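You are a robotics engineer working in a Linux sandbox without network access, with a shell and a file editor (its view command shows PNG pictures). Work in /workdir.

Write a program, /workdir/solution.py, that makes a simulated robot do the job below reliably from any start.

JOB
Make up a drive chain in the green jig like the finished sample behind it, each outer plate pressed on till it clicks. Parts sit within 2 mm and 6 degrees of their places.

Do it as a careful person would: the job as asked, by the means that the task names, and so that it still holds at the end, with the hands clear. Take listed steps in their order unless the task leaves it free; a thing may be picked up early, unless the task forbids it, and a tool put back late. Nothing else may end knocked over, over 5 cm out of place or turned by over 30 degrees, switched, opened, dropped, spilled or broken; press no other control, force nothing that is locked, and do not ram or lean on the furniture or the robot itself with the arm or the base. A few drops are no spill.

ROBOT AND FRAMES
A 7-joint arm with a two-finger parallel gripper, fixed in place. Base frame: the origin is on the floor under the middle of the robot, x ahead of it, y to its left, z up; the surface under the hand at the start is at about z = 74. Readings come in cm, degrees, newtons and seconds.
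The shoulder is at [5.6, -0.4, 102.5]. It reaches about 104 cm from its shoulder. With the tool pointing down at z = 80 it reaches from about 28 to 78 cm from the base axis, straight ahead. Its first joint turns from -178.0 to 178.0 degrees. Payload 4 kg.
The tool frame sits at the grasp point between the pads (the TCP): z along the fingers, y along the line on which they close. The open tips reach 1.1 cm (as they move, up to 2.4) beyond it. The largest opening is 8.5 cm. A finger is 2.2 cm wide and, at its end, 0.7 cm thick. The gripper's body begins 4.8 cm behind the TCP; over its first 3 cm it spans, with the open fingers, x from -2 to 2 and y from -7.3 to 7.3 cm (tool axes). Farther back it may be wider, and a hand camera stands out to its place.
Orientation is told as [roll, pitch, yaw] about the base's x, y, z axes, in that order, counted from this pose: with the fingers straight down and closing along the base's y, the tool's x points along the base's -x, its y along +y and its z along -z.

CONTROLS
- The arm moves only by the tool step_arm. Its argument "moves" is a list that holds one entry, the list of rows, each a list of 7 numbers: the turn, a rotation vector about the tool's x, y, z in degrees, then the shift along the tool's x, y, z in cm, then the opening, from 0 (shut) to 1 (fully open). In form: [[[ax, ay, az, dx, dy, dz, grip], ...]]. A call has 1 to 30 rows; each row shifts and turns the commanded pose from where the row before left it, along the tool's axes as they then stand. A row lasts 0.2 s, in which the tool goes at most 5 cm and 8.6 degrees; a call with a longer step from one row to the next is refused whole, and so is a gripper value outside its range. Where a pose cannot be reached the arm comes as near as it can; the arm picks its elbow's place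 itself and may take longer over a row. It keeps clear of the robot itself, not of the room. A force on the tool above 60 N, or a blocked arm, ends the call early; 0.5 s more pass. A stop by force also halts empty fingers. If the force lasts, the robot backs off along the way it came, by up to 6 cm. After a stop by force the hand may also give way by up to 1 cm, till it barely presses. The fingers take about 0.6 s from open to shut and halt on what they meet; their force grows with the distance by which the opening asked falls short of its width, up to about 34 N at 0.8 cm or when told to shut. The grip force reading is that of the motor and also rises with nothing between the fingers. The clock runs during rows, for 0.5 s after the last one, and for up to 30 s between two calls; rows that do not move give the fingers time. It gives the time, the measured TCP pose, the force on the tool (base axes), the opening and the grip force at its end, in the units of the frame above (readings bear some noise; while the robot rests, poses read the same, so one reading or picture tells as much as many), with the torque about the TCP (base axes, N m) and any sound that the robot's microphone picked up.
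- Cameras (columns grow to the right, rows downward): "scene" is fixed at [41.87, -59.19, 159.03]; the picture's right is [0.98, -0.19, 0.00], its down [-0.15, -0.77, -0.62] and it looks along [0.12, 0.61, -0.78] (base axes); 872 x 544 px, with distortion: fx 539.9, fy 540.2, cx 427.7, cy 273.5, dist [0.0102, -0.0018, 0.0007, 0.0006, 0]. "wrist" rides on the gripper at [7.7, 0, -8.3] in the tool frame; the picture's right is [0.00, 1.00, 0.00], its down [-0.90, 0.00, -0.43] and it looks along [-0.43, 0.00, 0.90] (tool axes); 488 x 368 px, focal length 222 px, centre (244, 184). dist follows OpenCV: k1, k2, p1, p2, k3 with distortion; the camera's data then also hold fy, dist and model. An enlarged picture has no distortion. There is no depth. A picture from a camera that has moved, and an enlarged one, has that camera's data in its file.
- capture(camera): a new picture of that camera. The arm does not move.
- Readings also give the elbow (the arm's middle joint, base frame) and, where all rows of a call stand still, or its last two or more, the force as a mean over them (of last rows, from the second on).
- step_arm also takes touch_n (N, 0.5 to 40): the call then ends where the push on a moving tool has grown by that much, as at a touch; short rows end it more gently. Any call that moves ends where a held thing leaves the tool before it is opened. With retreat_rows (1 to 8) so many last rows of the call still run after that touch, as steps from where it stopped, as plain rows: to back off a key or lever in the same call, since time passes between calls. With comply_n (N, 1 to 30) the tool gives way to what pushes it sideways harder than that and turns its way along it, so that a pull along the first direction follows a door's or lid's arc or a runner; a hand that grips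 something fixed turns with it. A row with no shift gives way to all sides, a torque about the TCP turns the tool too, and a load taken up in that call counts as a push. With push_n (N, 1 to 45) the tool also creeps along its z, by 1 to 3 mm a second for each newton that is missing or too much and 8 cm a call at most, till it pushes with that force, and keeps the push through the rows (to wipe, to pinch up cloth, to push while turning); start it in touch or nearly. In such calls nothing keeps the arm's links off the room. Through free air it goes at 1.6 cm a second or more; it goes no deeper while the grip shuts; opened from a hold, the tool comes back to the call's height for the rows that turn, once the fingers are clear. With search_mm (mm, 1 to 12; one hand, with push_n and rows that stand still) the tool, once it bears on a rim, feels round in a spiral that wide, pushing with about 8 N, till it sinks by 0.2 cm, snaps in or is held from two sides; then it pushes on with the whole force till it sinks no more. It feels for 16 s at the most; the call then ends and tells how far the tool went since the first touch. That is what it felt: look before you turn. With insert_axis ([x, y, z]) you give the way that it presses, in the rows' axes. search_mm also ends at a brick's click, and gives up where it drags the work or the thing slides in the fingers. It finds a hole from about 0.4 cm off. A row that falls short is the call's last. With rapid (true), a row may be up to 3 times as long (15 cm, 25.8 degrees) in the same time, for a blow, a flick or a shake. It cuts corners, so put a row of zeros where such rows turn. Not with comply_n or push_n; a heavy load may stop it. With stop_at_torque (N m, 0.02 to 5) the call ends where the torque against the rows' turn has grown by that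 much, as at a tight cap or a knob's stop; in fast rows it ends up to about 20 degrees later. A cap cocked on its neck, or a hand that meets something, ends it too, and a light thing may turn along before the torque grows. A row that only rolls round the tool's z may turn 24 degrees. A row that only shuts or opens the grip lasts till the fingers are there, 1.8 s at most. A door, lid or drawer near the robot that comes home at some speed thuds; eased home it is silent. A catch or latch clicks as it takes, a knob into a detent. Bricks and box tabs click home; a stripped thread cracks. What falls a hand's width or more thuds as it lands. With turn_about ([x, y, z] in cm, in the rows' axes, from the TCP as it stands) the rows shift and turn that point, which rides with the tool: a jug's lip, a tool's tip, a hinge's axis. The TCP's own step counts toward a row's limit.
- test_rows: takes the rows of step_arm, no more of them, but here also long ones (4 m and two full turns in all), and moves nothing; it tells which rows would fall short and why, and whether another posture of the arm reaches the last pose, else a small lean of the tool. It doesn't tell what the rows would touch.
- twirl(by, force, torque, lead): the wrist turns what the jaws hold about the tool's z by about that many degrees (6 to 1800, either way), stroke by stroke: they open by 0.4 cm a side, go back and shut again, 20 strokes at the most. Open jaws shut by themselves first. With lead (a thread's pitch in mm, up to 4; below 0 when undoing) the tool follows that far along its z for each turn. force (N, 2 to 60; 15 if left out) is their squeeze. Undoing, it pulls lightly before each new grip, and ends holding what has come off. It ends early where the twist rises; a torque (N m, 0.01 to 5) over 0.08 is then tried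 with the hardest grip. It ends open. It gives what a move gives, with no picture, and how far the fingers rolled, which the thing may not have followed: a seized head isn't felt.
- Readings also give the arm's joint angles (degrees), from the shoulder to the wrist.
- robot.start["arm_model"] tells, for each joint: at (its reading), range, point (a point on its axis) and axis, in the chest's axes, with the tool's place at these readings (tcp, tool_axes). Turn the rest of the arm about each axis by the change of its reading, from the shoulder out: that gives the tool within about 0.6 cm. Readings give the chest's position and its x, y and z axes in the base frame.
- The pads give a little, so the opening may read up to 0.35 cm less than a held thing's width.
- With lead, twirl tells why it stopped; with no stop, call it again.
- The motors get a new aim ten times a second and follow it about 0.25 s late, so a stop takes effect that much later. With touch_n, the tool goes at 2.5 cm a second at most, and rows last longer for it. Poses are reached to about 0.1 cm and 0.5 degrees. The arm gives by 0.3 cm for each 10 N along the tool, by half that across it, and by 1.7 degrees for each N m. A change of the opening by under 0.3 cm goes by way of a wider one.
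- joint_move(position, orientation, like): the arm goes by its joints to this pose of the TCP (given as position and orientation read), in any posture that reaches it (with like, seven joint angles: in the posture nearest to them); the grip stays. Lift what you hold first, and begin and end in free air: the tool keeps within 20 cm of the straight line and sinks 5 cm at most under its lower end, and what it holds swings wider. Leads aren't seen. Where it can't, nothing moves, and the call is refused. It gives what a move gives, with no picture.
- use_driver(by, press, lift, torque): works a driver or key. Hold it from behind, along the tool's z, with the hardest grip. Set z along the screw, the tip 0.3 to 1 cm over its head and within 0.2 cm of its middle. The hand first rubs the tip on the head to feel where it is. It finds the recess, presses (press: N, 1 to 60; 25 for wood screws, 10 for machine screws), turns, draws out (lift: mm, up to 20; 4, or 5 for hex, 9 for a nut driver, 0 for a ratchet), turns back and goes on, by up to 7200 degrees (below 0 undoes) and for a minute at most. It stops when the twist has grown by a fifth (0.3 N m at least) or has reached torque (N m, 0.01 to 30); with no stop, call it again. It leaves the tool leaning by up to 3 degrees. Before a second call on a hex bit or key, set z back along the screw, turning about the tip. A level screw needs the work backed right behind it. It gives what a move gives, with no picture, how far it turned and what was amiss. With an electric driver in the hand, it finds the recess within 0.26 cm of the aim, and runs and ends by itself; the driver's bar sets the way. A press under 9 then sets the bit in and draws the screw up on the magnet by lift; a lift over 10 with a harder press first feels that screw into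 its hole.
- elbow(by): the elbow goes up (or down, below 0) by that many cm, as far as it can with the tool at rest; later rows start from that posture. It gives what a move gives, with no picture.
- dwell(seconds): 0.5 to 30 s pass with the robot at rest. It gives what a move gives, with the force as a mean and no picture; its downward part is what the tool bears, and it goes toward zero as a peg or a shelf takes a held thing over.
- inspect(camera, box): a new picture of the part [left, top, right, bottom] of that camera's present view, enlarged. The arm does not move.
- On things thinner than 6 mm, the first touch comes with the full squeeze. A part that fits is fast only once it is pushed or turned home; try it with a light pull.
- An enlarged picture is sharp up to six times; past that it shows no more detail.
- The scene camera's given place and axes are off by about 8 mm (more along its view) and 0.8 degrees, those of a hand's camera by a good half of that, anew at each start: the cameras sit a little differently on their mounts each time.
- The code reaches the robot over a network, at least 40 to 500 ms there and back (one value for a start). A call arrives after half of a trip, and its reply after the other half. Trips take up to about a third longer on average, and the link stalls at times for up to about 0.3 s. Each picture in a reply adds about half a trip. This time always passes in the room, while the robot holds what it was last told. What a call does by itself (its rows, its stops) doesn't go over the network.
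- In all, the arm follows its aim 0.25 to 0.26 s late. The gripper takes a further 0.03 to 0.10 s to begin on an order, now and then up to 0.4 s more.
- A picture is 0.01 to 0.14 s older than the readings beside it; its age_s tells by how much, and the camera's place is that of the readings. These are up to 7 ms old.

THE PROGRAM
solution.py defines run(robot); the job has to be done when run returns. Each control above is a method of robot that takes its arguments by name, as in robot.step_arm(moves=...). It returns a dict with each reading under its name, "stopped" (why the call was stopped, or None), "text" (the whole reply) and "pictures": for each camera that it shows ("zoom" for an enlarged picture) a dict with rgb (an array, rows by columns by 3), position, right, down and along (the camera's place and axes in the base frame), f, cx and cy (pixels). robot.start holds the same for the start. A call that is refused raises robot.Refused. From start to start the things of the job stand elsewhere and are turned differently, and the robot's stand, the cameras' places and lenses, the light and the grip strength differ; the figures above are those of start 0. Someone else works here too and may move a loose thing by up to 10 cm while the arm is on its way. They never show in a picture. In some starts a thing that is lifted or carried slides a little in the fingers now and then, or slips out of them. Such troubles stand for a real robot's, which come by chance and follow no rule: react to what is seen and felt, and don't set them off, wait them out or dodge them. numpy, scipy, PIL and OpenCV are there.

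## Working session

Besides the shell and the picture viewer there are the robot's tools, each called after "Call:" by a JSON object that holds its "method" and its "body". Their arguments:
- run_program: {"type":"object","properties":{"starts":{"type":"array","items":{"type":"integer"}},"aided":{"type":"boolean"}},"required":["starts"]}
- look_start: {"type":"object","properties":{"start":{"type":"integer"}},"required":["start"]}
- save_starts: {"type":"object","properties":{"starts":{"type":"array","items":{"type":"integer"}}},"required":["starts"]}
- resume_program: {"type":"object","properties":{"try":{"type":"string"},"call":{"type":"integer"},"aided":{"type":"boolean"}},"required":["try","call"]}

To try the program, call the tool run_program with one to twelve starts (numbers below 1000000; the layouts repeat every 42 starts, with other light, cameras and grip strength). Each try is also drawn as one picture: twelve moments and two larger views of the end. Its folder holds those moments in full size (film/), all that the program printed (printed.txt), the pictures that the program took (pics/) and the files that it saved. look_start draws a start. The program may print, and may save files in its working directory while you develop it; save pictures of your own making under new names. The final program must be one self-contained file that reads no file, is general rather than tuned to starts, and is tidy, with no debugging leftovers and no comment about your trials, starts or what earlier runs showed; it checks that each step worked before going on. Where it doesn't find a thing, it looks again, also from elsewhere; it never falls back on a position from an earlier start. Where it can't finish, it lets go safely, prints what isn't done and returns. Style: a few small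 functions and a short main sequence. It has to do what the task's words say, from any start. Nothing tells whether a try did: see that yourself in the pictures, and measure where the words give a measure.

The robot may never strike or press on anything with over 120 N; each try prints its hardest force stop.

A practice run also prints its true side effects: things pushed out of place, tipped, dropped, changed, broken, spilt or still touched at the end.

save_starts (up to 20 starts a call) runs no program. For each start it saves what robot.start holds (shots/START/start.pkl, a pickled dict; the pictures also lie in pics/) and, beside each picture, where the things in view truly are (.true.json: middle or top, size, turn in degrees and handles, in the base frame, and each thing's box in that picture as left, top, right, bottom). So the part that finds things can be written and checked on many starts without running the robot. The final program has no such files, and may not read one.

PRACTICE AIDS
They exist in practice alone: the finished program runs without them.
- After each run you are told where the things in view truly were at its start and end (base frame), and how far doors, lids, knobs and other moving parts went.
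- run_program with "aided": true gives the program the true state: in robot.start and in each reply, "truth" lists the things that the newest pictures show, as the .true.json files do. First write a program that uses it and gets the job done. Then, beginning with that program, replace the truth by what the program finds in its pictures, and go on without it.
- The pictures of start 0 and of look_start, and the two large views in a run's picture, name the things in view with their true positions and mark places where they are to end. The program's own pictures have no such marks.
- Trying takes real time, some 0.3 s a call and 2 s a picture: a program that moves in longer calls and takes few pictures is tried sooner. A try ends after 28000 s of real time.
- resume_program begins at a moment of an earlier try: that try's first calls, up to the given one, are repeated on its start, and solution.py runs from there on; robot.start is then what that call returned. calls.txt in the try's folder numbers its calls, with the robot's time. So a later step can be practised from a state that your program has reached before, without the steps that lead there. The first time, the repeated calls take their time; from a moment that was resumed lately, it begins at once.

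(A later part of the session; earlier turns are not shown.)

```bash
cd /workdir; ls; cat build.sh; wc -l src/*; cat src/a_base.py src/b_view.py src/c_match.py
```

```text
a.txt
b.txt
ba.py
build.sh
cam.py
depth.py
dev.py
e1.py
e2.py
e3.py
e4.py
e5.py
e6.py
exp_drop.py
g1.py
g2.py
h1.py
harness.py
jigs.pkl
last.sh
lib0.py
m.png
m0.npy
m1.npy
mont.py
odd.py
pics
runs
sh.sh
shots
solution.py
src
src_v1
start0
t1.py
t10.py
t11.py
t12.py
t13.py
t14.py
t15.py
t2.py
t3.py
t4.py
t5.py
t6.py
t7.py
t8.py
t9.py
t_h.py
t_jig.py
t_s.py
v
cd /workdir; cat src/[a-y]_*.py $1 > solution.py; python3 -c "import solution" && rm -f log.txt; wc -l solution.py
   91 src/a_base.py
   75 src/b_view.py
   94 src/c_match.py
  109 src/d_arm.py
   56 src/e_jig.py
   88 src/f_survey.py
   95 src/g_plan.py
  170 src/h_work.py
  778 total
"""Make up a roller chain in the jig: pin links first, then roller links, then the outer plates.

Poses are 4x4 matrices, lengths are in cm and angles in degrees. A part's frame lies in the middle
of its underside, x along it. The jig's frame lies on the table under the middle pocket, x along
the chain and y toward the finished sample.
"""
from collections import Counter, namedtuple
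from functools import partial
from itertools import combinations, product

import cv2
import numpy as np
from numpy.linalg import inv, norm
from scipy.ndimage import gaussian_filter1d, map_coordinates
from scipy.optimize import least_squares
from scipy.spatial.transform import Rotation

TABLE_Z = 74.0
PITCH = 1.905
PLATE = 0.23                        # thickness of every side plate
POCKET_Z, WALL_Z = 2.4, 2.64        # pocket floor and rim above the table
LABEL = np.array([0, -2.39, 0.82])  # middle of the yellow label in the jig's frame
LABEL_HALF = np.array([12.0, 0.66])
RIB_Z = 1.2                         # the outer plates lie this high on their rail
TIP = 2.41                          # the fingertips reach this far past the TCP
FULL_OPENING, EMPTY = 8.5, 0.3       # shut to less than EMPTY, the fingers hold nothing
FINGER_ROW = 215                    # the fingers show below this row of the wrist picture
SHOULDER = np.array([6.0, 0.0, 102.5])
REACH, HAND = 72.4, 30.95           # shoulder to wrist, wrist to TCP
CRUISE_Z = TABLE_Z + 10.5           # TCP height that clears everything on the table
DOWN = np.diag([-1.0, 1.0, -1.0, 1.0])


class Trouble(Exception):
    """The job cannot go on."""


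class Mishap(Exception):
    """A step failed in a way that another try may mend."""


# ---------------------------------------------------------------- geometry

def shift(x=0.0, y=0.0, z=0.0):
    pose = np.eye(4)
    pose[:3, 3] = x, y, z
    return pose


def turn(yaw=0.0, pitch=0.0, roll=0.0):
    pose = np.eye(4)
    pose[:3, :3] = Rotation.from_euler('ZYX', [yaw, pitch, roll], degrees=True).as_matrix()
    return pose


def poses_from(numbers):
    """Poses from rows of x, y, z, yaw, pitch, roll."""
    poses = np.tile(np.eye(4), (len(numbers), 1, 1))
    poses[:, :3, :3] = Rotation.from_euler('ZYX', numbers[:, 3:], degrees=True).as_matrix()
    poses[:, :3, 3] = numbers[:, :3]
    return poses


def numbers_of(pose):
    return np.r_[pose[:3, 3], Rotation.from_matrix(pose[:3, :3]).as_euler('ZYX', degrees=True)]


def apply(pose, points):
    """The points moved by a pose, or by each of a stack of poses."""
    points = np.asarray(points, float)
    moved = points.reshape(-1, 3) @ np.swapaxes(pose[..., :3, :3], -1, -2) + pose[..., None, :3, 3]
    return moved.reshape(pose.shape[:-2] + points.shape)


def wrap(angle, period=360):
    return (angle + period / 2) % period - period / 2


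def heading(vector):
    return np.degrees(np.arctan2(vector[1], vector[0]))


def apart(a, b):
    """Level distance between two poses."""
    return norm(a[:2, 3] - b[:2, 3])


def corners(low, high):
    return np.array(list(product(*zip(low, high))), float)


# ---------------------------------------------------------------- pictures

class View:
    """A picture and where its camera stood."""

    def __init__(self, picture, mount):
        axes = np.column_stack([picture['right'], picture['down'], picture['along']])
        self.told = shift(*picture['position'])
        self.told[:3, :3] = Rotation.from_matrix(axes).as_matrix()
        self.pose = self.told @ mount
        self.rgb = picture['rgb'].astype(np.float32)
        self.image = np.log(self.rgb + 12)      # where edges are looked for
        self.f = picture['f']
        self.centre = np.array([picture['cx'], picture['cy']]) - 0.5

    def project(self, points):
        seen = apply(inv(self.pose), points)
        return seen[..., :2] / np.maximum(seen[..., 2:], 0.01) * self.f + self.centre

    def on_plane(self, pixels, z):
        flat = (np.asarray(pixels, float) - self.centre) / self.f
        rays = np.concatenate([flat, np.ones_like(flat[..., :1])], -1) @ self.pose[:3, :3].T
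        return self.pose[:3, 3] + rays * (z - self.pose[2, 3]) / np.minimum(rays[..., 2:], -0.01)

    def scale(self, point):
        """Pixels to the cm at that point."""
        return self.f / max(apply(inv(self.pose), point)[2], 1.0)

    def tints(self):
        """How green, yellow and blue each pixel is beside the grey table, and how bright."""
        smooth = cv2.GaussianBlur(self.rgb, (0, 0), 0.7)
        lit = smooth[smooth.sum(2) > np.percentile(smooth.sum(2), 35)]
        r, g, b = np.moveaxis(smooth / np.median(lit, axis=0), 2, 0)
        level = (r + g + b) / 3
        green = np.minimum(g - r, 2 * (g - b)) / (level + 0.15)
        yellow = (np.minimum(r, 1.2 * g) - b) / (level + 0.15)
        blue = (b - np.maximum(r, g)) / (level + 0.15)
        return green, yellow, blue, level


def table_grid(xs, ys, z):
    return np.stack(np.meshgrid(xs, ys, [z], indexing='ij'), -1)[:, :, 0]


def spot_jig(view):
    """The best fit of a green base with a yellow strip in a picture: (score, pose)."""
    tints = [np.clip(tint / full - 0.3, 0, 1) for tint, full in zip(view.tints(), (0.2, 0.5))]

    def from_above(grid):
        pixels = np.clip(view.project(grid), -9, 9999).astype(np.float32)
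        return [cv2.remap(tint, pixels, None, cv2.INTER_LINEAR) for tint in tints]

    span, near = np.arange(-100, 100, 0.5), np.arange(-16, 16.1, 0.4)
    green, yellow = from_above(table_grid(span, span, TABLE_Z))
    both = cv2.GaussianBlur(cv2.blur(green, (9, 9)) * cv2.blur(yellow, (9, 9)), (0, 0), 10)
    i, j = np.unravel_index(both.argmax(), both.shape)
    grid = table_grid(span[i] + np.arange(-28, 28, 0.4), span[j] + np.arange(-28, 28, 0.4),
                      TABLE_Z + LABEL[2])
    green, yellow = from_above(grid)
    best = (0.0, None)
    for yaw in range(0, 360, 3):
        x, y, _ = np.moveaxis(apply(turn(-yaw), table_grid(near, near, 0)), 2, 0)
        base = (abs(x) < 14.4) & (abs(y) < 3.4)
        strip = (abs(x) < LABEL_HALF[0]) & (abs(y - LABEL[1]) < LABEL_HALF[1])
        frame = base & ~strip & ((abs(x) > 12) | (abs(y) > 1.3))
        around = (abs(x) < 16) & (abs(y) < 5) & ~base
        scores = [cv2.filter2D(tint, -1, np.float32(inside / inside.sum() - around / around.sum()))
                  for tint, inside in ((green, frame), (yellow, strip))]
        score = np.sqrt(np.maximum(scores[0], 0) * np.maximum(scores[1], 0))
        i, j = np.unravel_index(score.argmax(), score.shape)
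        if score[i, j] > best[0]:
            best = (score[i, j], shift(*grid[i, j, :2], TABLE_Z) @ turn(yaw))
    return best



# ---------------------------------------------------------------- the parts and their looks

def strokes(points, aside=0.0):
    """Edge pieces between successive points: start, end and sideways offset of a round flank."""
    return np.column_stack([points[:-1], points[1:], np.full(len(points) - 1, aside)])


def arc(x, y, z, radius, start, end, pieces):
    angles = np.radians(np.linspace(start, end, pieces + 1))
    return strokes([x, y, z] + radius * np.column_stack([np.cos(angles), np.sin(angles), 0 * angles]))


def both_ends(*edges):
    half = np.vstack(edges)
    return np.vstack([half, half * [-1, -1, 1, -1, -1, 1, 1]])


def outline(lobe, waist, z):
    """The edge of a side plate."""
    bend = ((PITCH / 2) ** 2 + waist ** 2 - lobe ** 2) / (2 * (lobe - waist))
    past = np.degrees(np.arcsin(PITCH / 2 / (bend + lobe)))
    return both_ends(arc(PITCH / 2, 0, z, lobe, -90 - past, 90 + past, 20),
                     arc(0, waist + bend, z, bend, -90 - past, -90 + past, 6))


def ring(radius, z):
    return arc(PITCH / 2, 0, z, radius, 0, 360, 16)


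def flanks(radius, low, high):
    axis = np.linspace([PITCH / 2, 0, low], [PITCH / 2, 0, high], 7)
    return np.vstack([strokes(axis, radius), strokes(axis, -radius)])


# lobe: radius of the ends; width: what the fingers hold; pinch: height at which they hold it;
# lifts: fingertip heights over its underside, best first; lead: how far it sinks into its place;
# slack: how far short of that it counts as engaged; usual: the score of a good match;
# rim, marks: its outline and its other edges
Kind = namedtuple('Kind', 'name lobe height width pinch lifts lead slack usual rim marks')
PIN_LINK = Kind('pin link', 0.77, 2.24, 0.6, 1.9, (0.6, 1.0, 0.35, 1.5), 0.24, 0.14, 0.72,
                outline(0.77, 0.59, PLATE), both_ends(ring(0.2, 2.24), flanks(0.3, 0.4, 2.1)))
ROLLER_LINK = Kind('roller link', 0.9, 1.43, 1.8, 1.35, (0.4, 0.2, 0.6, 1.0), 2.0, 0.5, 0.85,
                   outline(0.9, 0.69, 1.43), both_ends(ring(0.325, 1.43)))
OUTER_PLATE = Kind('outer plate', 0.77, PLATE, 1.54, PLATE, (-0.24, 0.04), 0.58, 0.42, 1.13,
                   outline(0.77, 0.59, PLATE), both_ends(ring(0.315, PLATE)))


def edge_field(image, blur):
    """Each pixel's edge direction as a doubled angle, scaled by the contrast round about."""
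    smooth = cv2.GaussianBlur(image, (0, 0), blur)
    across, down = (cv2.Sobel(smooth, -1, *order) * blur / 8 for order in ((1, 0), (0, 1)))
    strength = (across ** 2 + down ** 2).mean(2)
    field = np.dstack([(across ** 2 - down ** 2).mean(2), (2 * across * down).mean(2)])
    around = 0.5 * strength + cv2.GaussianBlur(strength, (0, 0), 3 * blur) + 0.02 ** 2
    return field / around[..., None]


def edge_scores(view, field, edges, poses):
    """For each pose, how well the picture bears out the edges: near 0 for no likeness."""
    seen_from = np.float32((inv(view.pose) @ poses)[:, :3])
    ends = np.float32(np.vstack([edges[:, :6].reshape(-1, 3).T, np.ones(2 * len(edges))]))
    x, y, z = np.moveaxis(seen_from @ ends, 1, 0)
    pixels = (x + 1j * y) * (view.f / z) + complex(*view.centre)
    start, end = pixels[:, 0::2], pixels[:, 1::2]
    normal = 1j * (end - start) / (abs(end - start) + 1e-6)
    spots = (start + end) / 2 + normal * np.float32(edges[:, 6]) * (view.f / z[:, 0::2])
    seen = cv2.remap(field, np.float32(spots.real), np.float32(spots.imag), cv2.INTER_LINEAR)
    return ((seen[..., 0] - 1j * seen[..., 1]) * normal ** 2).real.mean(1)


def match(views, edges, guess, spread, tries=3000):
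    """The best pose within ±spread (x, y, z, yaw, pitch, roll) of a guess: (score, pose)."""
    random = np.random.default_rng(0)
    spread = np.array(spread, float)
    offsets = random.uniform(-1, 1, (tries, 6)) * spread
    offsets[0] = 0
    for blur, keep in ((0.11, 60), (0.07, 30), (0.045, 15), (0.03, 8), (0.022, 4)):
        if blur > spread[0] / 6:
            continue
        fields = [edge_field(view.image, max(blur * view.scale(guess[:3, 3]), 0.9)) for view in views]
        for step in (1.2, 0.7, 0.4):
            poses = guess @ poses_from(offsets)
            scores = np.mean([edge_scores(*seen, edges, poses) for seen in zip(views, fields)], axis=0)
            best = offsets[np.argsort(-scores)[:keep]]
            noise = random.normal(0, blur * step, (360, 6)) * [1, 1, 1, 40, 40, 40]
            offsets = np.vstack([best, np.clip(best[np.arange(360) % keep] + noise, -spread, spread)])
    return scores.max(), guess @ poses_from(best)[0]


def recognise(views, kind, guess, spread, tries=6000):
    """How like a part of this kind the pictures are near the guess (1 is a good match), and its pose."""
    score, pose = match(views, np.vstack([kind.rim, kind.marks]), guess, spread, tries)
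    return score / kind.usual, pose
```

```bash
cd /workdir; cat src/d_arm.py src/e_jig.py
```

```text
# ---------------------------------------------------------------- the arm

def reachable(pose):
    return norm(apply(pose, [0, 0, -HAND]) - SHOULDER, axis=-1) <= REACH


def bearing(pose):
    return heading(pose[:2, 3] - SHOULDER[:2])


def within_reach(pose, ahead=0.0):
    """The tool pose leant outward as far as the arm needs, about a point so far ahead of the TCP."""
    pivot = shift(*apply(pose, [0, 0, ahead]))
    pivot = pivot @ turn(bearing(pivot))
    leant = (pivot @ turn(pitch=-lean) @ inv(pivot) @ pose for lean in range(60))
    return next(filter(reachable, leant), pose)


def raised(pose):
    return within_reach(shift(z=max(0.0, CRUISE_Z - pose[2, 3])) @ pose)


def viewpoint(target, distance):
    return within_reach(target @ DOWN @ shift(z=-distance), distance)


class Arm:
    """Moves the tool to poses in the base frame and takes pictures with the wrist camera."""

    def __init__(self, robot):
        self.robot = robot
        self.mount = np.eye(4)      # the wrist camera's true pose relative to the one it is told at
        self.opening = FULL_OPENING
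        self.clicks = 0
        self.note(robot.start)
        self.first_pose = self.pose

    def note(self, reply):
        self.reply = reply
        self.clicks += 'snap' in reply['text']
        self.pose = shift(*reply['position']) @ turn(*reply['orientation'][::-1]) @ DOWN

    def unwind(self):
        """Brings the elbow up and the last joint to where it has room both ways."""
        angle = float(bearing(self.pose))
        position = apply(shift(*SHOULDER) @ turn(angle), [45, 0, 2]).tolist()
        self.note(self.robot.joint_move(position=position, orientation=[0, 0, angle - 90],
                                        like=[angle, 25, 0, 80, 0, 75, 90]))

    def play(self, rows, **options):
        """Runs rows of turn and shift; tells whether something stopped them."""
        rows = [[*map(float, row), self.opening / FULL_OPENING] for row in rows]
        for first in range(0, len(rows), 30):
            self.note(self.robot.step_arm(moves=[rows[first:first + 30]], **options))
            if self.reply['stopped']:
                return True
        return False

    def turns_to(self, goal):
        """The tool's turns to a pose, the way round that the last joint allows, and where that ends."""
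        angles = Rotation.from_matrix((inv(self.pose) @ goal)[:3, :3]).as_euler('XYZ', degrees=True)
        joint = self.reply['joint angles'][6] - wrap(bearing(goal) - bearing(self.pose))
        end = wrap(joint - angles[2])
        return np.r_[angles[:2], joint - end], end

    def move(self, goal, step=3.0, **options):
        """Goes straight to a pose; tells whether something stopped the move."""
        angles, way = self.turns_to(goal)[0], (inv(self.pose) @ goal)[:3, 3]
        count = int(max(norm(way) / step, abs(angles).sum() / 8)) + 1
        shares = np.linspace(0, 1, count + 1)[:, None]
        turned = Rotation.from_euler('XYZ', shares * angles, degrees=True)
        back = turned[:-1].inv()
        rows = np.hstack([np.degrees((back * turned[1:]).as_rotvec()), back.apply([way / count] * count)])
        return self.play(rows, **options)

    def travel(self, goal):
        """Goes to a pose by way of the cruising height."""
        for pose in (raised(self.pose), raised(goal), goal):
            if not np.allclose(pose, self.pose, atol=0.02) and self.move(pose):
                return

    def settle(self, goal):
        """Closes in on a pose nearby."""
        for _ in range(5):
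            error = inv(self.pose) @ goal
            if abs(error[:2, 3]).max() < 0.06 and abs(error[2, 3]) < 0.15 and error.trace() > 3.9998:
                return
            self.move(goal, step=1.0, comply_n=25)

    def grip(self, opening):
        self.opening = opening
        self.play([np.zeros(6)])

    def holds(self):
        return self.opening == 0 and self.reply['grip_width'] > EMPTY

    def look(self, at=None, radius=3.5):
        """The wrist camera's whole view, or the surroundings of a pose enlarged."""
        if at is None:
            return View(self.robot.capture(camera='wrist')['pictures']['wrist'], self.mount)
        camera = self.robot.start['pictures']['wrist']
        whole = View(camera, self.mount)
        whole.pose = self.pose @ inv(self.first_pose) @ whole.pose
        size = np.array(camera['rgb'].shape[1::-1])
        half = size / 2 * np.clip(2 * radius * whole.scale(at[:3, 3]) / size[1], 1 / 6, 1)
        middle = np.clip(whole.project(at[:3, 3]), half, size - half)
        box = [int(edge) for edge in np.r_[middle - half, middle + half].round()]
        return View(self.robot.inspect(camera='wrist', box=box)['pictures']['zoom'], self.mount)

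# ---------------------------------------------------------------- finding the jig

def label_end(jig, side):
    return jig @ shift(*LABEL) @ turn(side) @ shift(LABEL_HALF[0])


def sight_label(view, guess):
    """The pixel at which an end of the yellow label shows, or None."""
    path = [[-2.5, 1, 0], [0, 1, 0], [0, -1, 0], [-2.5, -1, 0]] * np.array([1, LABEL_HALF[1], 1])
    edges = np.vstack([strokes(np.linspace(a, b, 21)) for a, b in zip(path, path[1:])])
    view.image = np.dstack([np.maximum(view.rgb[..., :2].min(2) - view.rgb[..., 2], 0) / 150] * 3)
    score, pose = match([view], edges, guess, (1.8, 1.8, 0, 6, 0, 0))
    return view.project(pose[:3, 3]) if score > 0.8 else None


def find_jig(arm):
    """The jig's rough pose, from the first pictures and then from right above it."""
    guesses = [spot_jig(View(picture, np.eye(4))) for picture in arm.robot.start['pictures'].values()]
    places = [pose for score, pose in sorted(guesses, key=lambda guess: -guess[0]) if score > 0.1]
    places += [turn(angle) @ shift(60, 0, TABLE_Z) @ turn(-90) for angle in (0, 35, -35)]
    for place in places:
        arm.travel(viewpoint(place, 22))
        score, jig = spot_jig(arm.look())
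        if score > 0.2:
            return jig
    raise Trouble('the jig was not found')


def calibrate(arm, rough):
    """Sights the label's ends from near and far; sets the camera's mount and gives the jig's pose."""
    stations = [(0, 0, 21, (0, 180)), (12, 0, 9, (0,)), (0, -8, 18, (0, 180)), (-12, 0, 9, (180,))]
    sightings = []
    for spin, (x, y, distance, sides) in product((0, 180), stations):
        arm.travel(viewpoint(rough @ shift(*LABEL) @ shift(x, y) @ turn(spin), distance))
        for side in sides:
            view = arm.look(label_end(rough, side), 4)
            sightings.append((view, side, sight_label(view, label_end(rough, side))))
    sightings = [sighting for sighting in sightings if sighting[2] is not None]
    if len(sightings) < 8:
        raise Trouble("the jig's label was not made out")

    def solution(numbers):
        return poses_from(numbers[None, :6])[0], rough @ shift(*numbers[6:8]) @ turn(numbers[8])

    def misses(numbers):
        mount, jig = solution(numbers)
        found = []
        for view, side, pixel in sightings:
            view.pose, point = view.told @ mount, label_end(jig, side)[:3, 3]
            found.append((view.project(point) - pixel) / view.scale(point))
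        return np.r_[np.ravel(found), numbers[:6] * 0.01]

    fit = least_squares(misses, least_squares(misses, np.zeros(9)).x, loss='cauchy', f_scale=0.03)
    arm.mount, jig = solution(fit.x)
    return jig
```

```bash
cd /workdir; cat src/f_survey.py src/g_plan.py
```

```text
# ---------------------------------------------------------------- finding the loose parts

Part = namedtuple('Part', 'kind pose')
Box = namedtuple('Box', 'pose low high')


def block(pose, length, width, height):
    return Box(pose, np.array([-length / 2, -width / 2, 0]), np.array([length / 2, width / 2, height]))


def fixtures(jig):
    """The jig and the sample with its sign, as boxes."""
    sample = jig @ shift(0, 15)
    bolts = [block(base @ shift(x, y * side), 1.2, 1.2, 1.35)
             for base, y in ((jig, 2.4), (sample, 3.0)) for x in (-13.4, 13.4) for side in (-1, 1)]
    sign = block(jig @ shift(0, 17.3, 1.0) @ turn(roll=-23), 20.4, 0.4, 4.9)
    return [block(jig, 28.8, 6.8, LABEL[2]), block(jig, 24, 2.4, WALL_Z), block(sample, 28.9, 8, 0.8),
            block(sample, 22.8, 1.8, 3.1), sign] + bolts


def blobs(view, boxes):
    """Pixels at which something of a part's size stands out from the table and the blue rail."""
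    _, yellow, blue, level = view.tints()
    level = np.uint8(np.clip(128 + 64 * np.log(level + 0.02), 0, 255))
    shade = (level - cv2.medianBlur(level, 61).astype(float)) / 64
    on_rail = cv2.dilate(np.uint8(blue > 0.2), np.ones((7, 7))) > 0
    odd = np.float32((yellow > 0.25) | (shade > 0.35) | (shade < -0.22) & ~on_rail)
    odd[FINGER_ROW:] = 0
    for box in boxes:
        rim = view.project(apply(box.pose, corners(box.low - 0.15, box.high + 0.15)))
        cv2.fillConvexPoly(odd, cv2.convexHull(np.int32(rim.clip(-9999, 9999))), 0)
    density = cv2.GaussianBlur(odd, (0, 0), 5)
    rows, columns = np.nonzero((density > 0.22) & (density == cv2.dilate(density, np.ones((21, 21)))))
    return np.column_stack([columns, rows])[np.argsort(-density[rows, columns])]


def identify(view, pixel):
    """The part that lies about this pixel, on the table or on the rail, or None."""
    best, found = 0.65, None
    for kind, z in ((PIN_LINK, 0), (ROLLER_LINK, 0), (OUTER_PLATE, 0), (OUTER_PLATE, RIB_Z)):
        x, y, _ = view.on_plane(pixel, TABLE_Z + z + min(kind.height / 2, 0.7))
        likeness, pose = recognise([view], kind, shift(x, y, TABLE_Z + z), (1.8, 1.8, 0, 90, 0, 0))
        if likeness > best:
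            best, found = likeness, Part(kind, pose)
    return found


class Bench:
    """What is known to lie on the table."""

    def __init__(self, arm, jig):
        self.arm, self.jig = arm, jig
        self.loose, self.fitted, self.first_seen = [], [], []

    def boxes(self, without=None):
        """All that is in the hand's way."""
        boxes = fixtures(self.jig)
        for kind, pose in (part for part in self.loose + self.fitted if part is not without):
            boxes += [block(pose, PITCH + 2 * kind.lobe, 2 * kind.lobe, PLATE),
                      block(pose, PITCH + kind.width, kind.width, kind.height)]
        plates = [pose for kind, pose in self.first_seen if kind is OUTER_PLATE and pose[2, 3] > TABLE_Z + 1]
        for a, b in combinations(plates, 2):
            rail = shift(*(a + b)[:2, 3] / 2, TABLE_Z) @ turn(heading((a - b)[:2, 3]))
            boxes += [block(rail, apart(a, b) + 5.6, 3.2, 0.3), block(rail, apart(a, b) + 5.6, 1.0, RIB_Z)]
        return boxes

    def scan(self, x, y, spin=0):
        """Looks down on a place in the jig's frame and notes the parts about it that are new."""
        place = self.jig @ shift(x, y) @ turn(spin)
        self.arm.travel(viewpoint(place, 24))
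        self.arm.grip(FULL_OPENING)
        view = self.arm.look()
        for pixel in blobs(view, fixtures(self.jig)):
            spot = shift(*view.on_plane(pixel, TABLE_Z + 0.9))
            near = (abs((inv(place) @ spot)[:2, 3]) < (17, 36)).all()
            if near and all(apart(spot, part.pose) > 2.2 for part in self.loose + self.fitted):
                zoom = self.arm.look(spot)
                part = identify(zoom, zoom.project(spot[:3, 3]))
                if part and all(apart(part.pose, other.pose) > 1.4 for other in self.loose):
                    self.loose.append(part)

    def survey(self):
        """Looks over the whole table anew."""
        self.loose = []
        for x in (-11, 11, 33, -33):
            self.scan(x, -2)
        self.first_seen = self.first_seen or list(self.loose)

# ---------------------------------------------------------------- choosing a grasp

Grasp = namedtuple('Grasp', 'cost tool opening square')


def hand_shape(width, opening):
    """The closing hand as blocks in the tool's frame: x from, x to, |y| from, |y| to, z down to."""
    side = opening / 2
    return np.array([[-1.1, 1.1, width / 2, side + 0.7, TIP], [-0.8, 0.8, side, side + 1.4, 1.8],
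                     [-1.6, 1.6, 0, side + 2.5, -0.9], [-1.6, 1.6, 0, side + 3.4, -1.5],
                     [-2.1, 2.1, 0, side + 4.5, -2.8], [-2.2, 2.2, 0, 7.3, -4.3],
                     [-5.8, 10.4, 0, 2.6, -7.3], [-4.4, 4.4, 0, 4.9, -7.3]])


def tops(boxes):
    """Points all over the boxes' upper faces."""
    grids = [(pose, [np.linspace(a, b, int((b - a) / 0.4) + 2) for a, b in zip(low[:2], high)], high[2])
             for pose, low, high in boxes]
    return np.vstack([apply(pose, table_grid(*spans, z)).reshape(-1, 3) for pose, spans, z in grids])


def is_clear(tool, shape, points):
    """Whether the hand keeps off the table and the points on its way in along its own axis."""
    if not reachable(tool):
        return False
    x, y, z = apply(inv(tool), points).T
    for x0, x1, y0, y1, z1 in shape:
        lowest = apply(tool, corners((x0, -y1, z1), (x1, y1, z1)))[:, 2].min()
        gaps = np.max([x0 - x, x - x1, y0 - abs(y), abs(y) - y1, z - z1], axis=0)
        if lowest < TABLE_Z + 0.03 or (gaps < 0.12).any():
            return False
    return True


def ways_to_take(kind):
    """Grasps in an upright part's frame; only a square one, from above across it, serves to fit it."""
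    for spin, lean, (rank, lift), lobe in product(range(0, 360, 15), range(-50, 51, 5),
                                                  enumerate(kind.lifts), (0, -1, 1)):
        along, across = abs(np.cos(np.radians(spin))), abs(np.sin(np.radians(spin)))
        slope, deep = np.tan(np.radians(abs(lean))), kind.pinch - lift
        near = -deep * slope
        far = min(deep / max(slope, 1e-6), 2.2 * np.hypot(1, slope) + near)
        if far - near < max(0.8, 1.7 * along * (lobe == 0)) or lobe and across > 0.55:
            continue
        side = 1 if lean < 0 else -1
        corner = shift(lobe * PITCH / 2) @ turn(spin) @ shift(-side * (near + far) / 2, 0, lift)
        square = abs(lean) <= 10 and spin % 180 == 0 and lobe == 0
        yield Grasp(rank + abs(lean) / 4 + 6 * along * across + 20 * abs(lobe),
                    corner @ turn(pitch=lean) @ DOWN @ shift(-side * 1.1, 0, -TIP),
                    max(kind.width, 1.0) + PITCH * across * (lobe == 0) + 0.9, square)


GRASPS = {kind.name: list(ways_to_take(kind)) for kind in (PIN_LINK, ROLLER_LINK, OUTER_PLATE)}


def home_of(arm, slot, tool):
    """The tool's pose when the part that it holds sits in its place; None if out of reach."""
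    ways = (slot.pose @ turn(spin) @ tool for spin in (0, 180))
    ways = [way for way in ways if reachable(shift(z=slot.kind.lead) @ way)]
    return min(ways, key=lambda way: abs(arm.turns_to(way)[1]), default=None)


def plan_grasp(bench, part, slot):
    """The easiest grasp that the hand has room for, or None."""
    points = tops(bench.boxes(without=part))
    points = points[norm(points - part.pose[:3, 3], axis=1) < 20]
    options = []
    for grasp in GRASPS[part.kind.name]:
        wrist = abs(bench.arm.turns_to(part.pose @ grasp.tool)[1])
        square = grasp.square and home_of(bench.arm, slot, shift(z=0.6) @ grasp.tool) is not None
        if wrist < 155:
            options.append(grasp._replace(cost=grasp.cost + 20 * (not square) + wrist / 180, square=square))
    for grasp in sorted(options, key=lambda grasp: grasp.cost):
        if is_clear(part.pose @ grasp.tool, hand_shape(part.kind.width, grasp.opening), points):
            return grasp
    return None


def free_spot(bench, held):
    """A tool pose that stands the held part on the table with room all round it."""
    points = tops(bench.boxes())
    middle = bench.jig[:3, 3]
    spots = [shift(*(pose[:3, 3] + share * (middle - pose[:3, 3]))[:2], TABLE_Z)
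             for _, pose in bench.first_seen for share in np.arange(0, 0.8, 0.1)]
    shape = hand_shape(held.kind.width, bench.arm.opening + 4)
    here = bench.arm.pose
    for room, spot in product((7, 5, 3.5), sorted(spots, key=lambda spot: apart(spot, here))):
        roomy = norm(points[:, :2] - spot[:2, 3], axis=1).min() > room
        if roomy and 38 < norm(spot[:2, 3] - SHOULDER[:2]) < 68:
            yaw = heading((here @ held.pose)[:2, 0]) + bearing(spot) - bearing(here)
            tool = spot @ turn(yaw) @ inv(held.pose)
            if is_clear(shift(z=0.3) @ tool, shape[2:], points):
                return tool
    raise Trouble('there is no free spot on the table')
```

```bash
cd /workdir; cat src/h_work.py; cat harness.py; cat exp_drop.py; cat dev.py; cat odd.py sh.sh
```

```text
# ---------------------------------------------------------------- handling

FAR_PLACES = [(x, -14, 180) for x in (-40, -14, 14, 40)] + [(x, 23, 180) for x in (40, 14, -14, -40)]


def choose(bench, slot):
    """The part nearest to a place that the hand can get at, and its grasp; looks round if need be."""
    for look_round in [lambda: None, bench.survey] + [partial(bench.scan, *place) for place in FAR_PLACES]:
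        look_round()
        parts = [part for part in bench.loose if part.kind is slot.kind]
        for part in sorted(parts, key=lambda part: apart(part.pose, slot.pose)):
            grasp = plan_grasp(bench, part, slot)
            if grasp:
                return part, grasp
    raise Trouble(f'no {slot.kind.name} was found that the hand can get at')


def take(bench, part, grasp):
    """Looks closely at a part and lifts it; gives it in the tool's frame."""
    arm, kind = bench.arm, part.kind
    bench.loose = [other for other in bench.loose if other is not part]
    tool = part.pose @ grasp.tool
    arm.travel(tool @ shift(z=-min(8, (CRUISE_Z - tool[2, 3]) / -tool[2, 2])))
    arm.grip(grasp.opening)
    view = arm.look(part.pose @ shift(z=kind.height / 2))
    likeness, pose = recognise([view], kind, part.pose, (1.0, 1.0, 0, 20, 0, 0))
    if likeness < 0.65:
        raise Mishap(f'the {kind.name} is not where it was seen')
    tool = pose @ grasp.tool
    arm.move(tool @ shift(z=-2.6))
    arm.settle(tool @ shift(z=-2.6))
    if arm.move(tool, step=0.5, touch_n=6) and arm.pose[2, 3] > tool[2, 3] + 0.3:
        arm.move(arm.pose @ shift(z=-3))
        raise Mishap(f'the fingers met something on their way to the {kind.name}')
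    arm.settle(tool)
    held = inv(arm.pose) @ pose
    if grasp.square:
        held[:3, :3], held[1, 3] = grasp.tool[:3, :3].T, 0
    arm.grip(0)
    if not arm.holds():
        release(arm)
        raise Mishap(f'the fingers shut beside the {kind.name}')
    arm.move(shift(z=1) @ arm.pose, step=0.5)
    arm.move(arm.pose @ shift(z=-2.5))
    return Part(kind, held)


def carry(arm, goal):
    if arm.holds():
        arm.travel(goal)
    if not arm.holds():
        raise Mishap('a part slipped out of the fingers')
    if norm(arm.pose[:3, 3] - goal[:3, 3]) > 1:
        raise Trouble('the arm could not get to where it was sent')


def release(arm):
    arm.grip(arm.reply['grip_width'] + 0.9)
    arm.move(arm.pose @ shift(z=-3), step=1.5)


def set_down(bench, held):
    """Stands the held part on a free spot near the robot."""
    tool = free_spot(bench, held)
    carry(bench.arm, shift(z=1) @ tool)
    bench.arm.move(shift(z=-0.5) @ tool, step=0.2, touch_n=3)
    release(bench.arm)


def seat(arm, held, slot):
    """Lowers the held part into its place, feeling for it if it catches; tells whether it went in."""
    kind, home = slot.kind, home_of(arm, slot, inv(held.pose))
    hover = shift(z=kind.lead + 0.6) @ home
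    carry(arm, hover)
    arm.settle(hover)
    arm.move(shift(z=-0.3) @ home, step=0.2, touch_n=4, comply_n=2)
    if arm.holds() and arm.pose[2, 3] > home[2, 3] + kind.slack:
        arm.play([np.zeros(6)] * 8, push_n=8, search_mm=3, insert_axis=list(-arm.pose[2, :3]))
    if arm.pose[2, 3] > home[2, 3] + kind.slack + 0.4:
        arm.move(shift(z=4) @ arm.pose, step=1.0)
        return False
    release(arm)
    return True


def sits(arm, slot):
    """Whether the part shows in its place, from where the hand is or from the other side."""
    for other_side in (False, True):
        if other_side:
            arm.travel(within_reach(raised(arm.pose) @ turn(180)))
        view = arm.look(slot.pose @ shift(z=slot.kind.height / 2))
        if match([view], slot.kind.rim, slot.pose, (0.18, 0.18, 0, 5, 0, 0), 600)[0] > 0.5:
            return True
    return False


def press(arm, slot):
    """Presses an outer plate on till it clicks, with the fingertips on either side of its pins."""
    ways = [within_reach(slot.pose @ shift(z=PLATE) @ turn(spin) @ DOWN @ shift(z=-TIP), TIP) for spin in (0, 180)]
    home, clicks = min(ways, key=lambda way: abs(arm.turns_to(way)[1])), arm.clicks
    arm.grip(0.85)
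    arm.move(shift(z=1) @ home)
    arm.settle(shift(z=1) @ home)
    arm.move(shift(z=-0.3) @ home, step=0.2, touch_n=4, comply_n=2)
    for force in (15, 30, 45):
        if arm.clicks == clicks:
            arm.play([np.zeros(6)] * 4, push_n=force, comply_n=2)
    arm.move(shift(z=4) @ arm.pose, step=1.5)
    if arm.clicks == clicks:
        raise Trouble('an outer plate did not click')


def try_fitting(bench, slot):
    """One go at bringing a part into its place; tells whether it is there now."""
    arm, clicks = bench.arm, bench.arm.clicks
    part, grasp = choose(bench, slot)
    held = take(bench, part, grasp)
    if not (grasp.square and seat(arm, held, slot)):
        set_down(bench, held)
        return False
    if arm.clicks > clicks:
        return True
    if not sits(arm, slot):
        bench.loose.append(Part(slot.kind, slot.pose @ shift(z=slot.kind.slack)))
        raise Mishap(f'the {slot.kind.name} does not sit in its place')
    if slot.kind is OUTER_PLATE:
        press(arm, slot)
    return True


def fit(bench, slot):
    """Fits a part; after a mishap it looks for the part where the hand is and tries again."""
    for _ in range(10):
        try:
            if try_fitting(bench, slot):
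                bench.fitted.append(slot)
                return
        except Mishap as mishap:
            print('Trying again:', mishap)
        bench.scan(*apply(inv(bench.jig) @ bench.arm.pose, [0, 0, TIP])[:2])
    raise Trouble(f'a {slot.kind.name} could not be fitted')


def slots(jig):
    """Every part's place, in the order of assembly."""
    layers = ((PIN_LINK, 4, POCKET_Z), (ROLLER_LINK, 5, WALL_Z), (OUTER_PLATE, 4, WALL_Z + ROLLER_LINK.height))
    return [Part(kind, jig @ shift(k * PITCH, 0, z)) for kind, end, z in layers for k in range(-end, end + 1, 2)]


def withdraw(arm):
    """Puts down whatever is still held and takes the hand clear."""
    if arm.holds():
        arm.move(shift(z=TABLE_Z + TIP - arm.pose[2, 3]) @ arm.pose, step=0.3, touch_n=3)
        release(arm)
    arm.travel(within_reach(shift(z=10) @ raised(arm.pose)))


def run(robot):
    arm, to_do = Arm(robot), slots(np.eye(4))
    try:
        arm.unwind()
        bench = Bench(arm, calibrate(arm, find_jig(arm)))
        for slot in slots(bench.jig):
            fit(bench, slot)
            to_do.pop(0)
        print('The chain is made up.')
    except (Trouble, robot.Refused) as trouble:
        print(f'Stopped: {trouble}. Not fitted:', dict(Counter(slot.kind.name for slot in to_do)))
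    withdraw(arm)


# ---- development logging
import pickle as _pk, functools as _ft, time as _tm
np.set_printoptions(precision=2, suppress=True, linewidth=200)
_L = open('log.txt', 'w'); _S = dict(n=0, truth=None, jig=None, t=0, looks=[], ctx='', arm=None)
def _log(*a):
    print(f"[{_S['n']:4d} {_S['t']:6.1f}]", *a, file=_L, flush=True)
class _Spy:
    def __init__(s, robot): s._r = robot; s.start = robot.start; s.Refused = robot.Refused
    def __getattr__(s, name):
        def call(**kw):
            r = getattr(s._r, name)(**kw); _S['n'] += 1; _S['t'] = r.get('time', _S['t'])
            if r.get('truth') is not None and name in ('capture', 'inspect'): _S['truth'] = r['truth']
            if name in ('capture', 'inspect'): _S['pic'] = _S['n']
            else:
                odd = [l[:170] for l in r['text'].split('\n') if not l.startswith(('time', 'position', 'orientation', 'force', 'wrist_t', 'grip_', 'joint', 'elbow', 'chest', 'truth')) and l.strip()]
                o = {k: v for k, v in kw.items() if k != 'moves'}
                _log('   .', len(kw['moves'][0]) if 'moves' in kw else name, o or '', r['position'], 'F', r['force'], 'w', r['grip_width'], 'j7', '/'.join(str(round(r['joint angles'][i])) for i in (0, 2, 6)), '|'.join(odd))
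            return r
        return call
def _true(name, p):
    T = [t for t in _S['truth'] or [] if t['name'] == name]
    if not T: return ''
    t = min(T, key=lambda t: norm(np.array(t['centre']) - p))
    return f"TRUE d{np.array(t['centre']) - p} yaw {t['yaw']} tilt {t['tilt']} z {t['foot_top_z']}"
_match = match
def match(views, edges, guess, spread, *a, **k):
    sc, po = _match(views, edges, guess, spread, *a, **k); view = views[0]
    kind = next((q for q in (PIN_LINK, ROLLER_LINK, OUTER_PLATE) if q.rim is edges or (len(edges) == len(q.rim) + len(q.marks) and np.allclose(edges[-len(q.marks):], q.marks))), None)
    _S['looks'].append(dict(pic=_S['pic'], pose=view.pose.copy(), kind=kind and kind.name, guess=guess, spread=spread, score=sc, found=po, ctx=_S['ctx'], truth=_S['truth'], tool=_S['arm'].pose.copy(), width=_S['arm'].reply['grip_width']))
    if kind and (_S['ctx'] != 'scan' or sc > 0.6 * kind.usual):
        _log(f"  match {_S['ctx']} {kind.name} {sc:.2f} off", numbers_of(inv(guess) @ po), 'at', numbers_of(po)[:4], _true(kind.name, apply(po, [0, 0, kind.height / 2])))
    return sc, po
def _wrap(owner, name, show=lambda a, r: ''):
    f = owner[name] if isinstance(owner, dict) else getattr(owner, name)
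    @_ft.wraps(f)
    def g(*a, **k):
        old, _S['ctx'] = _S['ctx'], name
        _log('>', name, *[x.kind.name if isinstance(x, Part) else x.name for x in a if isinstance(x, (Part, Kind))])
        try: r = f(*a, **k)
        except (Mishap, Trouble) as e:
            if not getattr(e, 'told', 0): _log('NOTE', name, type(e).__name__, e); e.told = 1
            raise
        finally: _S['ctx'] = old
        m = show(a, r)
        if m: _log('<', name, m)
        return r
    owner.__setitem__(name, g) if isinstance(owner, dict) else setattr(owner, name, g)
def _cal(a, r):
    _S['jig'] = r
    return f"jig {numbers_of(r)[:4].round(3).tolist()} mount {numbers_of(a[0].mount)}"
_G = globals()
_wrap(_G, 'calibrate', _cal)
def _odd():
    return ' '.join(f"NOTE odd {t['name']} {t['centre']} yaw {t['yaw']} tilt {t['tilt']}" for t in _S['truth'] or [] if t['tilt'] > 5 and t['tilt'] < 175)
_wrap(Bench, 'scan', lambda a, r: ' '.join(p.kind.name[0] for p in a[0].loose) + ' ' + _odd())
_wrap(_G, 'take', lambda a, r: f"cost {a[2].cost:.1f} held {r and numbers_of(r.pose)}")
for _n in ('set_down', 'fit', 'seat', 'press', 'sits', 'choose', 'try_fitting'):
    if _n in _G: _wrap(_G, _n, lambda a, r: str(r) if isinstance(r, bool) else '')
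_init = Arm.__init__
def _i(s, robot):
    _init(s, robot)
    if _S['arm'] is None: _S['arm'] = s
Arm.__init__ = _i
_run = run
def run(robot):
    t0 = _tm.time()
    try: _run(_Spy(robot))
    finally:
        _pk.dump(dict(looks=_S['looks'], jig=_S['jig'], mount=_S['arm'].mount), open('looks.pkl', 'wb'))
        _log('real seconds', round(_tm.time() - t0), 'cpu', round(_tm.process_time()))

def _run(robot):
    arm = Arm(robot); arm.unwind()
    bench = Bench(arm, calibrate(arm, find_jig(arm))); bench.survey()
    rnd = np.random.default_rng(int(abs(robot.start['position'][0]) * 100)); out = []
    S = slots(bench.jig); jig = bench.jig
    def pic(v): return dict(rgb=v.rgb.astype(np.uint8), pose=v.pose, f=v.f, centre=v.centre)
    plates = [p for p in bench.loose if p.kind is OUTER_PLATE]
    ry = np.mean([(inv(jig) @ p.pose)[1, 3] for p in plates])
    todo = [S[0], S[5], S[1], S[6], S[11], S[12], S[13], S[14], S[15], S[2], S[7], S[3], S[8]]
    for i, slot in enumerate(todo):
        try:
            parts = [(p, plan_grasp(bench, p, slot)) for p in bench.loose if p.kind is slot.kind]
            part, grasp = min((p for p in parts if p[1]), key=lambda p: p[1].cost)
            held = take(bench, part, grasp)
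            if i < 4 and i % 2 == 0 or i == 1 and False:
                if seat(arm, held, slot): bench.fitted.append(slot); continue
            if slot.kind is OUTER_PLATE:
                x, y = (inv(jig) @ part.pose)[:2, 3]; y += rnd.choice([0, 0, 0.5, 1, 3, -y - 1.5]); h = rnd.uniform(3, 8)
            else:
                x, y, h = rnd.uniform(-14, 14), rnd.choice([ry + rnd.uniform(-2, 2), rnd.uniform(-4, 2), ry - 8]), rnd.uniform(5, 8)
            goal = jig @ shift(x, y, max(h, 6.5 if y > -5 else 0)) @ turn(rnd.uniform(-25, 25) if slot.kind is OUTER_PLATE else rnd.uniform(-60, 60), *rnd.uniform(-14, 14, 2)) @ inv(held.pose)
            arm.travel(within_reach(goal)); place = shift(*apply(arm.pose, [0, 0, TIP])[:2], TABLE_Z) @ jig @ inv(shift(*jig[:3, 3])) if False else jig @ shift(x, y)
            arm.grip(3.5); views = []
            for spin, dy in ((0, 0), (180, 0)):
                arm.travel(viewpoint(place @ turn(spin), 14)); arm.grip(8.5)
                views.append(pic(arm.look(place @ shift(z=1), 6)))
            out.append(dict(kind=slot.kind.name, place=place, views=views, truth=_S['truth'], jig=jig, fitted=[(p.kind.name, p.pose) for p in bench.fitted], first=[(p.kind.name, p.pose) for p in bench.first_seen]))
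            _pk.dump(out, open('drops.pkl', 'wb'))
        except (Mishap, Trouble, ValueError) as e:
            _log('NOTE exp', e)
    withdraw(arm)
import glob, pickle, json, time, sys
src=''.join(open(f).read() for f in sorted(glob.glob('/workdir/src/[a-y]_*.py')))
exec(compile(src,'solution_src','exec'))
from mont import mont
def draw(view, edges, pose, colour=(0,0,255), im=None):
    im = np.ascontiguousarray(view.rgb[:,:,::-1].astype(np.uint8)) if im is None else im
    a,b=(view.project(apply(pose, edges[:, i:i + 3])) @ [1, 1j] for i in (0, 3))
    n=1j*(b-a)/(abs(b-a)+1e-6); s=(a+b)/2+n*edges[:,6]*view.scale(pose[:3,3])
    for p in s: cv2.circle(im,(int(round(p.real*8)),int(round(p.imag*8))),10,colour,-1,cv2.LINE_AA,3)
    return im
def text(im,t,row=0): cv2.putText(im,t,(4,16+18*row),0,0.55,(0,255,0),1,cv2.LINE_AA); return im
def loadpic(path):
    c=json.load(open(path+'.json')); c['rgb']=cv2.imread(path+'.png')[:,:,::-1].copy(); return c
np.set_printoptions(precision=2,suppress=True,linewidth=170)
def looks_of(d):
    """logged matches with their pictures"""
    D=pickle.load(open(d+'/looks.pkl','rb'))
    files=sorted(glob.glob(d+'/pics/*.json'))
    files=[f[:-5] for f in files if not f.split('/')[-1].startswith('000')]
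    pos=np.array([json.load(open(f+'.json'))['position'] for f in files]); 
    order=sorted(set(l['pic'] for l in D['looks'])); j=0; where={}
    for l in D['looks']:
        if l['pic'] not in where:
            told=l['pose']@inv(D['mount']) if l['ctx']!='calibrate' else l['pose']
            while j<len(files) and not (norm(pos[j]-told[:3,3])<0.03 and files[j].endswith('zoom')): j+=1
            where[l['pic']]=files[j] if j<len(files) else None; j+=1
        l['file']=where[l['pic']]
    return D
def view_of(D,l): return View(loadpic(l['file']),D['mount'])
KS={k.name:k for k in (PIN_LINK,ROLLER_LINK,OUTER_PLATE)}
def view_from(p):
    v=View.__new__(View); v.rgb=p['rgb'].astype(np.float32); v.image=np.log(v.rgb+12); v.pose=p['pose']; v.f=p['f']; v.centre=p['centre']; return v
def drops(pattern='runs/015_*'):
    out=[]
    for d in sorted(glob.glob(pattern)):
        for o in pickle.load(open(d+'/drops.pkl','rb')):
            T=[t for t in o['truth'] if t['name']==o['kind'] and not (t['tilt']==0 and abs(t['centre'][2]-77.5)<0.2)]
            o['true']=min(T,key=lambda t:norm(np.array(t['centre'][:2])-o['place'][:2,3])); o['run']=d[5:]; o['V']=[view_from(p) for p in o['views']]
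            out.append(o)
    return out
import re,sys
for f in sys.argv[1:]:
    print('==',f.split('/')[1]); L=open(f).read().split('\n'); snaps=0
    for l in L:
        s=re.sub(' +',' ',l)
        snaps+='heard: snap' in l
        if '   . ' in l:
            rest=l.split(' j7 ')[1].split(' ',1)[1]
            keep=[x for x in rest.split('|') if x and not x.startswith(('mean force','the tool went','heard: snap')) and 'changed by as much' not in x and 'sank and bears' not in x]
            if keep: print(s.split(' F ')[0][:70],'w',l.split(' w ')[1].split()[0],'|'.join(keep)[:110])
        elif '< seat False' in l or '< sits False' in l or 'NOTE' in l: print(s[:200])
    print('  snaps',snaps,'scans',sum('> scan' in l for l in L),'searches',sum('search_mm' in l for l in L),'restaged',sum('> set_down' in l for l in L),L[-2][13:])
awk -v a=$2 -v b=$3 '{n=substr($0,2,4)+0} n>=a && n<=b' /workdir/runs/$1/log.txt | grep -v 'match scan' | sed 's/  */ /g; s/; the commanded pose.*//; s/mean force: \[[^]]*\]//; s/stopped in row [0-9]*: the force on.*/TOUCH/' | cut -c1-${4:-200}; echo
```

```bash
cd /workdir; ls runs | tail -40; python3 odd.py runs/015*/log.txt | grep -v 'NOTE odd' | cut -c1-200 | head -70
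```

```text
008_start0
009_start0
010_start0
010_start17
010_start2
010_start20
010_start33
010_start5
011_start0
011_start1
012_start10
012_start12
012_start17
012_start2
012_start20
012_start24
012_start3
012_start31
012_start4
012_start6
012_start7
012_start8
013_start2
013_start20
013_start32
013_start33
013_start47
013_start50
013_start51
013_start55
013_start59
013_start60
013_start63
013_start64
015_start1
015_start19
015_start26
015_start36
015_start47
015_start55
== 015_start1
[ 140 252.3] NOTE take Mishap the fingers shut beside the roller link
[ 140 252.3] NOTE exp the fingers shut beside the roller link
[ 265 459.4] NOTE take Mishap the fingers met something on their way to the pin link
[ 265 459.4] NOTE exp the fingers met something on their way to the pin link
  snaps 0 scans 4 searches 0 restaged 0  real seconds 716 cpu 98
== 015_start19
[ 239 402.8] NOTE take Mishap the fingers met something on their way to the outer plate
[ 239 402.8] NOTE exp the fingers met something on their way to the outer plate
[ 326 546.3] . 5 [64.09, -2.62, 84.9] w 0.01 stopped in row 5: the held thing left the tool; the commanded pose is now the measured one
  snaps 0 scans 4 searches 0 restaged 0  real seconds 702 cpu 101
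== 015_start26
[ 123 219.3] NOTE take Mishap the fingers met something on their way to the pin link
[ 123 219.3] NOTE exp the fingers met something on their way to the pin link
[ 274 448.6] . 2 [57.49, 23.15, 82.22] w 0.0 stopped in row 2: the held thing left the tool; the commanded pose is now the measured one
[ 297 483.1] . 2 [64.31, -23.75, 82.9] w 0.02 stopped in row 2: the held thing left the tool; the commanded pose is now the measured one
[ 341 552.8] . 16 [54.66, -19.84, 84.58] w 0.0 stopped in row 3: the held thing left the tool; the commanded pose is now the measured one
  snaps 0 scans 4 searches 0 restaged 0  real seconds 670 cpu 106
== 015_start36
  snaps 0 scans 4 searches 0 restaged 0  real seconds 723 cpu 96
== 015_start47
[ 364 539.7] NOTE take Mishap the fingers met something on their way to the roller link
[ 364 539.7] NOTE exp the fingers met something on their way to the roller link
  snaps 0 scans 4 searches 0 restaged 0  real seconds 685 cpu 98
== 015_start55
[ 350 535.1] NOTE take Mishap the fingers shut beside the pin link
[ 350 535.1] NOTE exp the fingers shut beside the pin link
  snaps 0 scans 4 searches 0 restaged 0  real seconds 710 cpu 101
```

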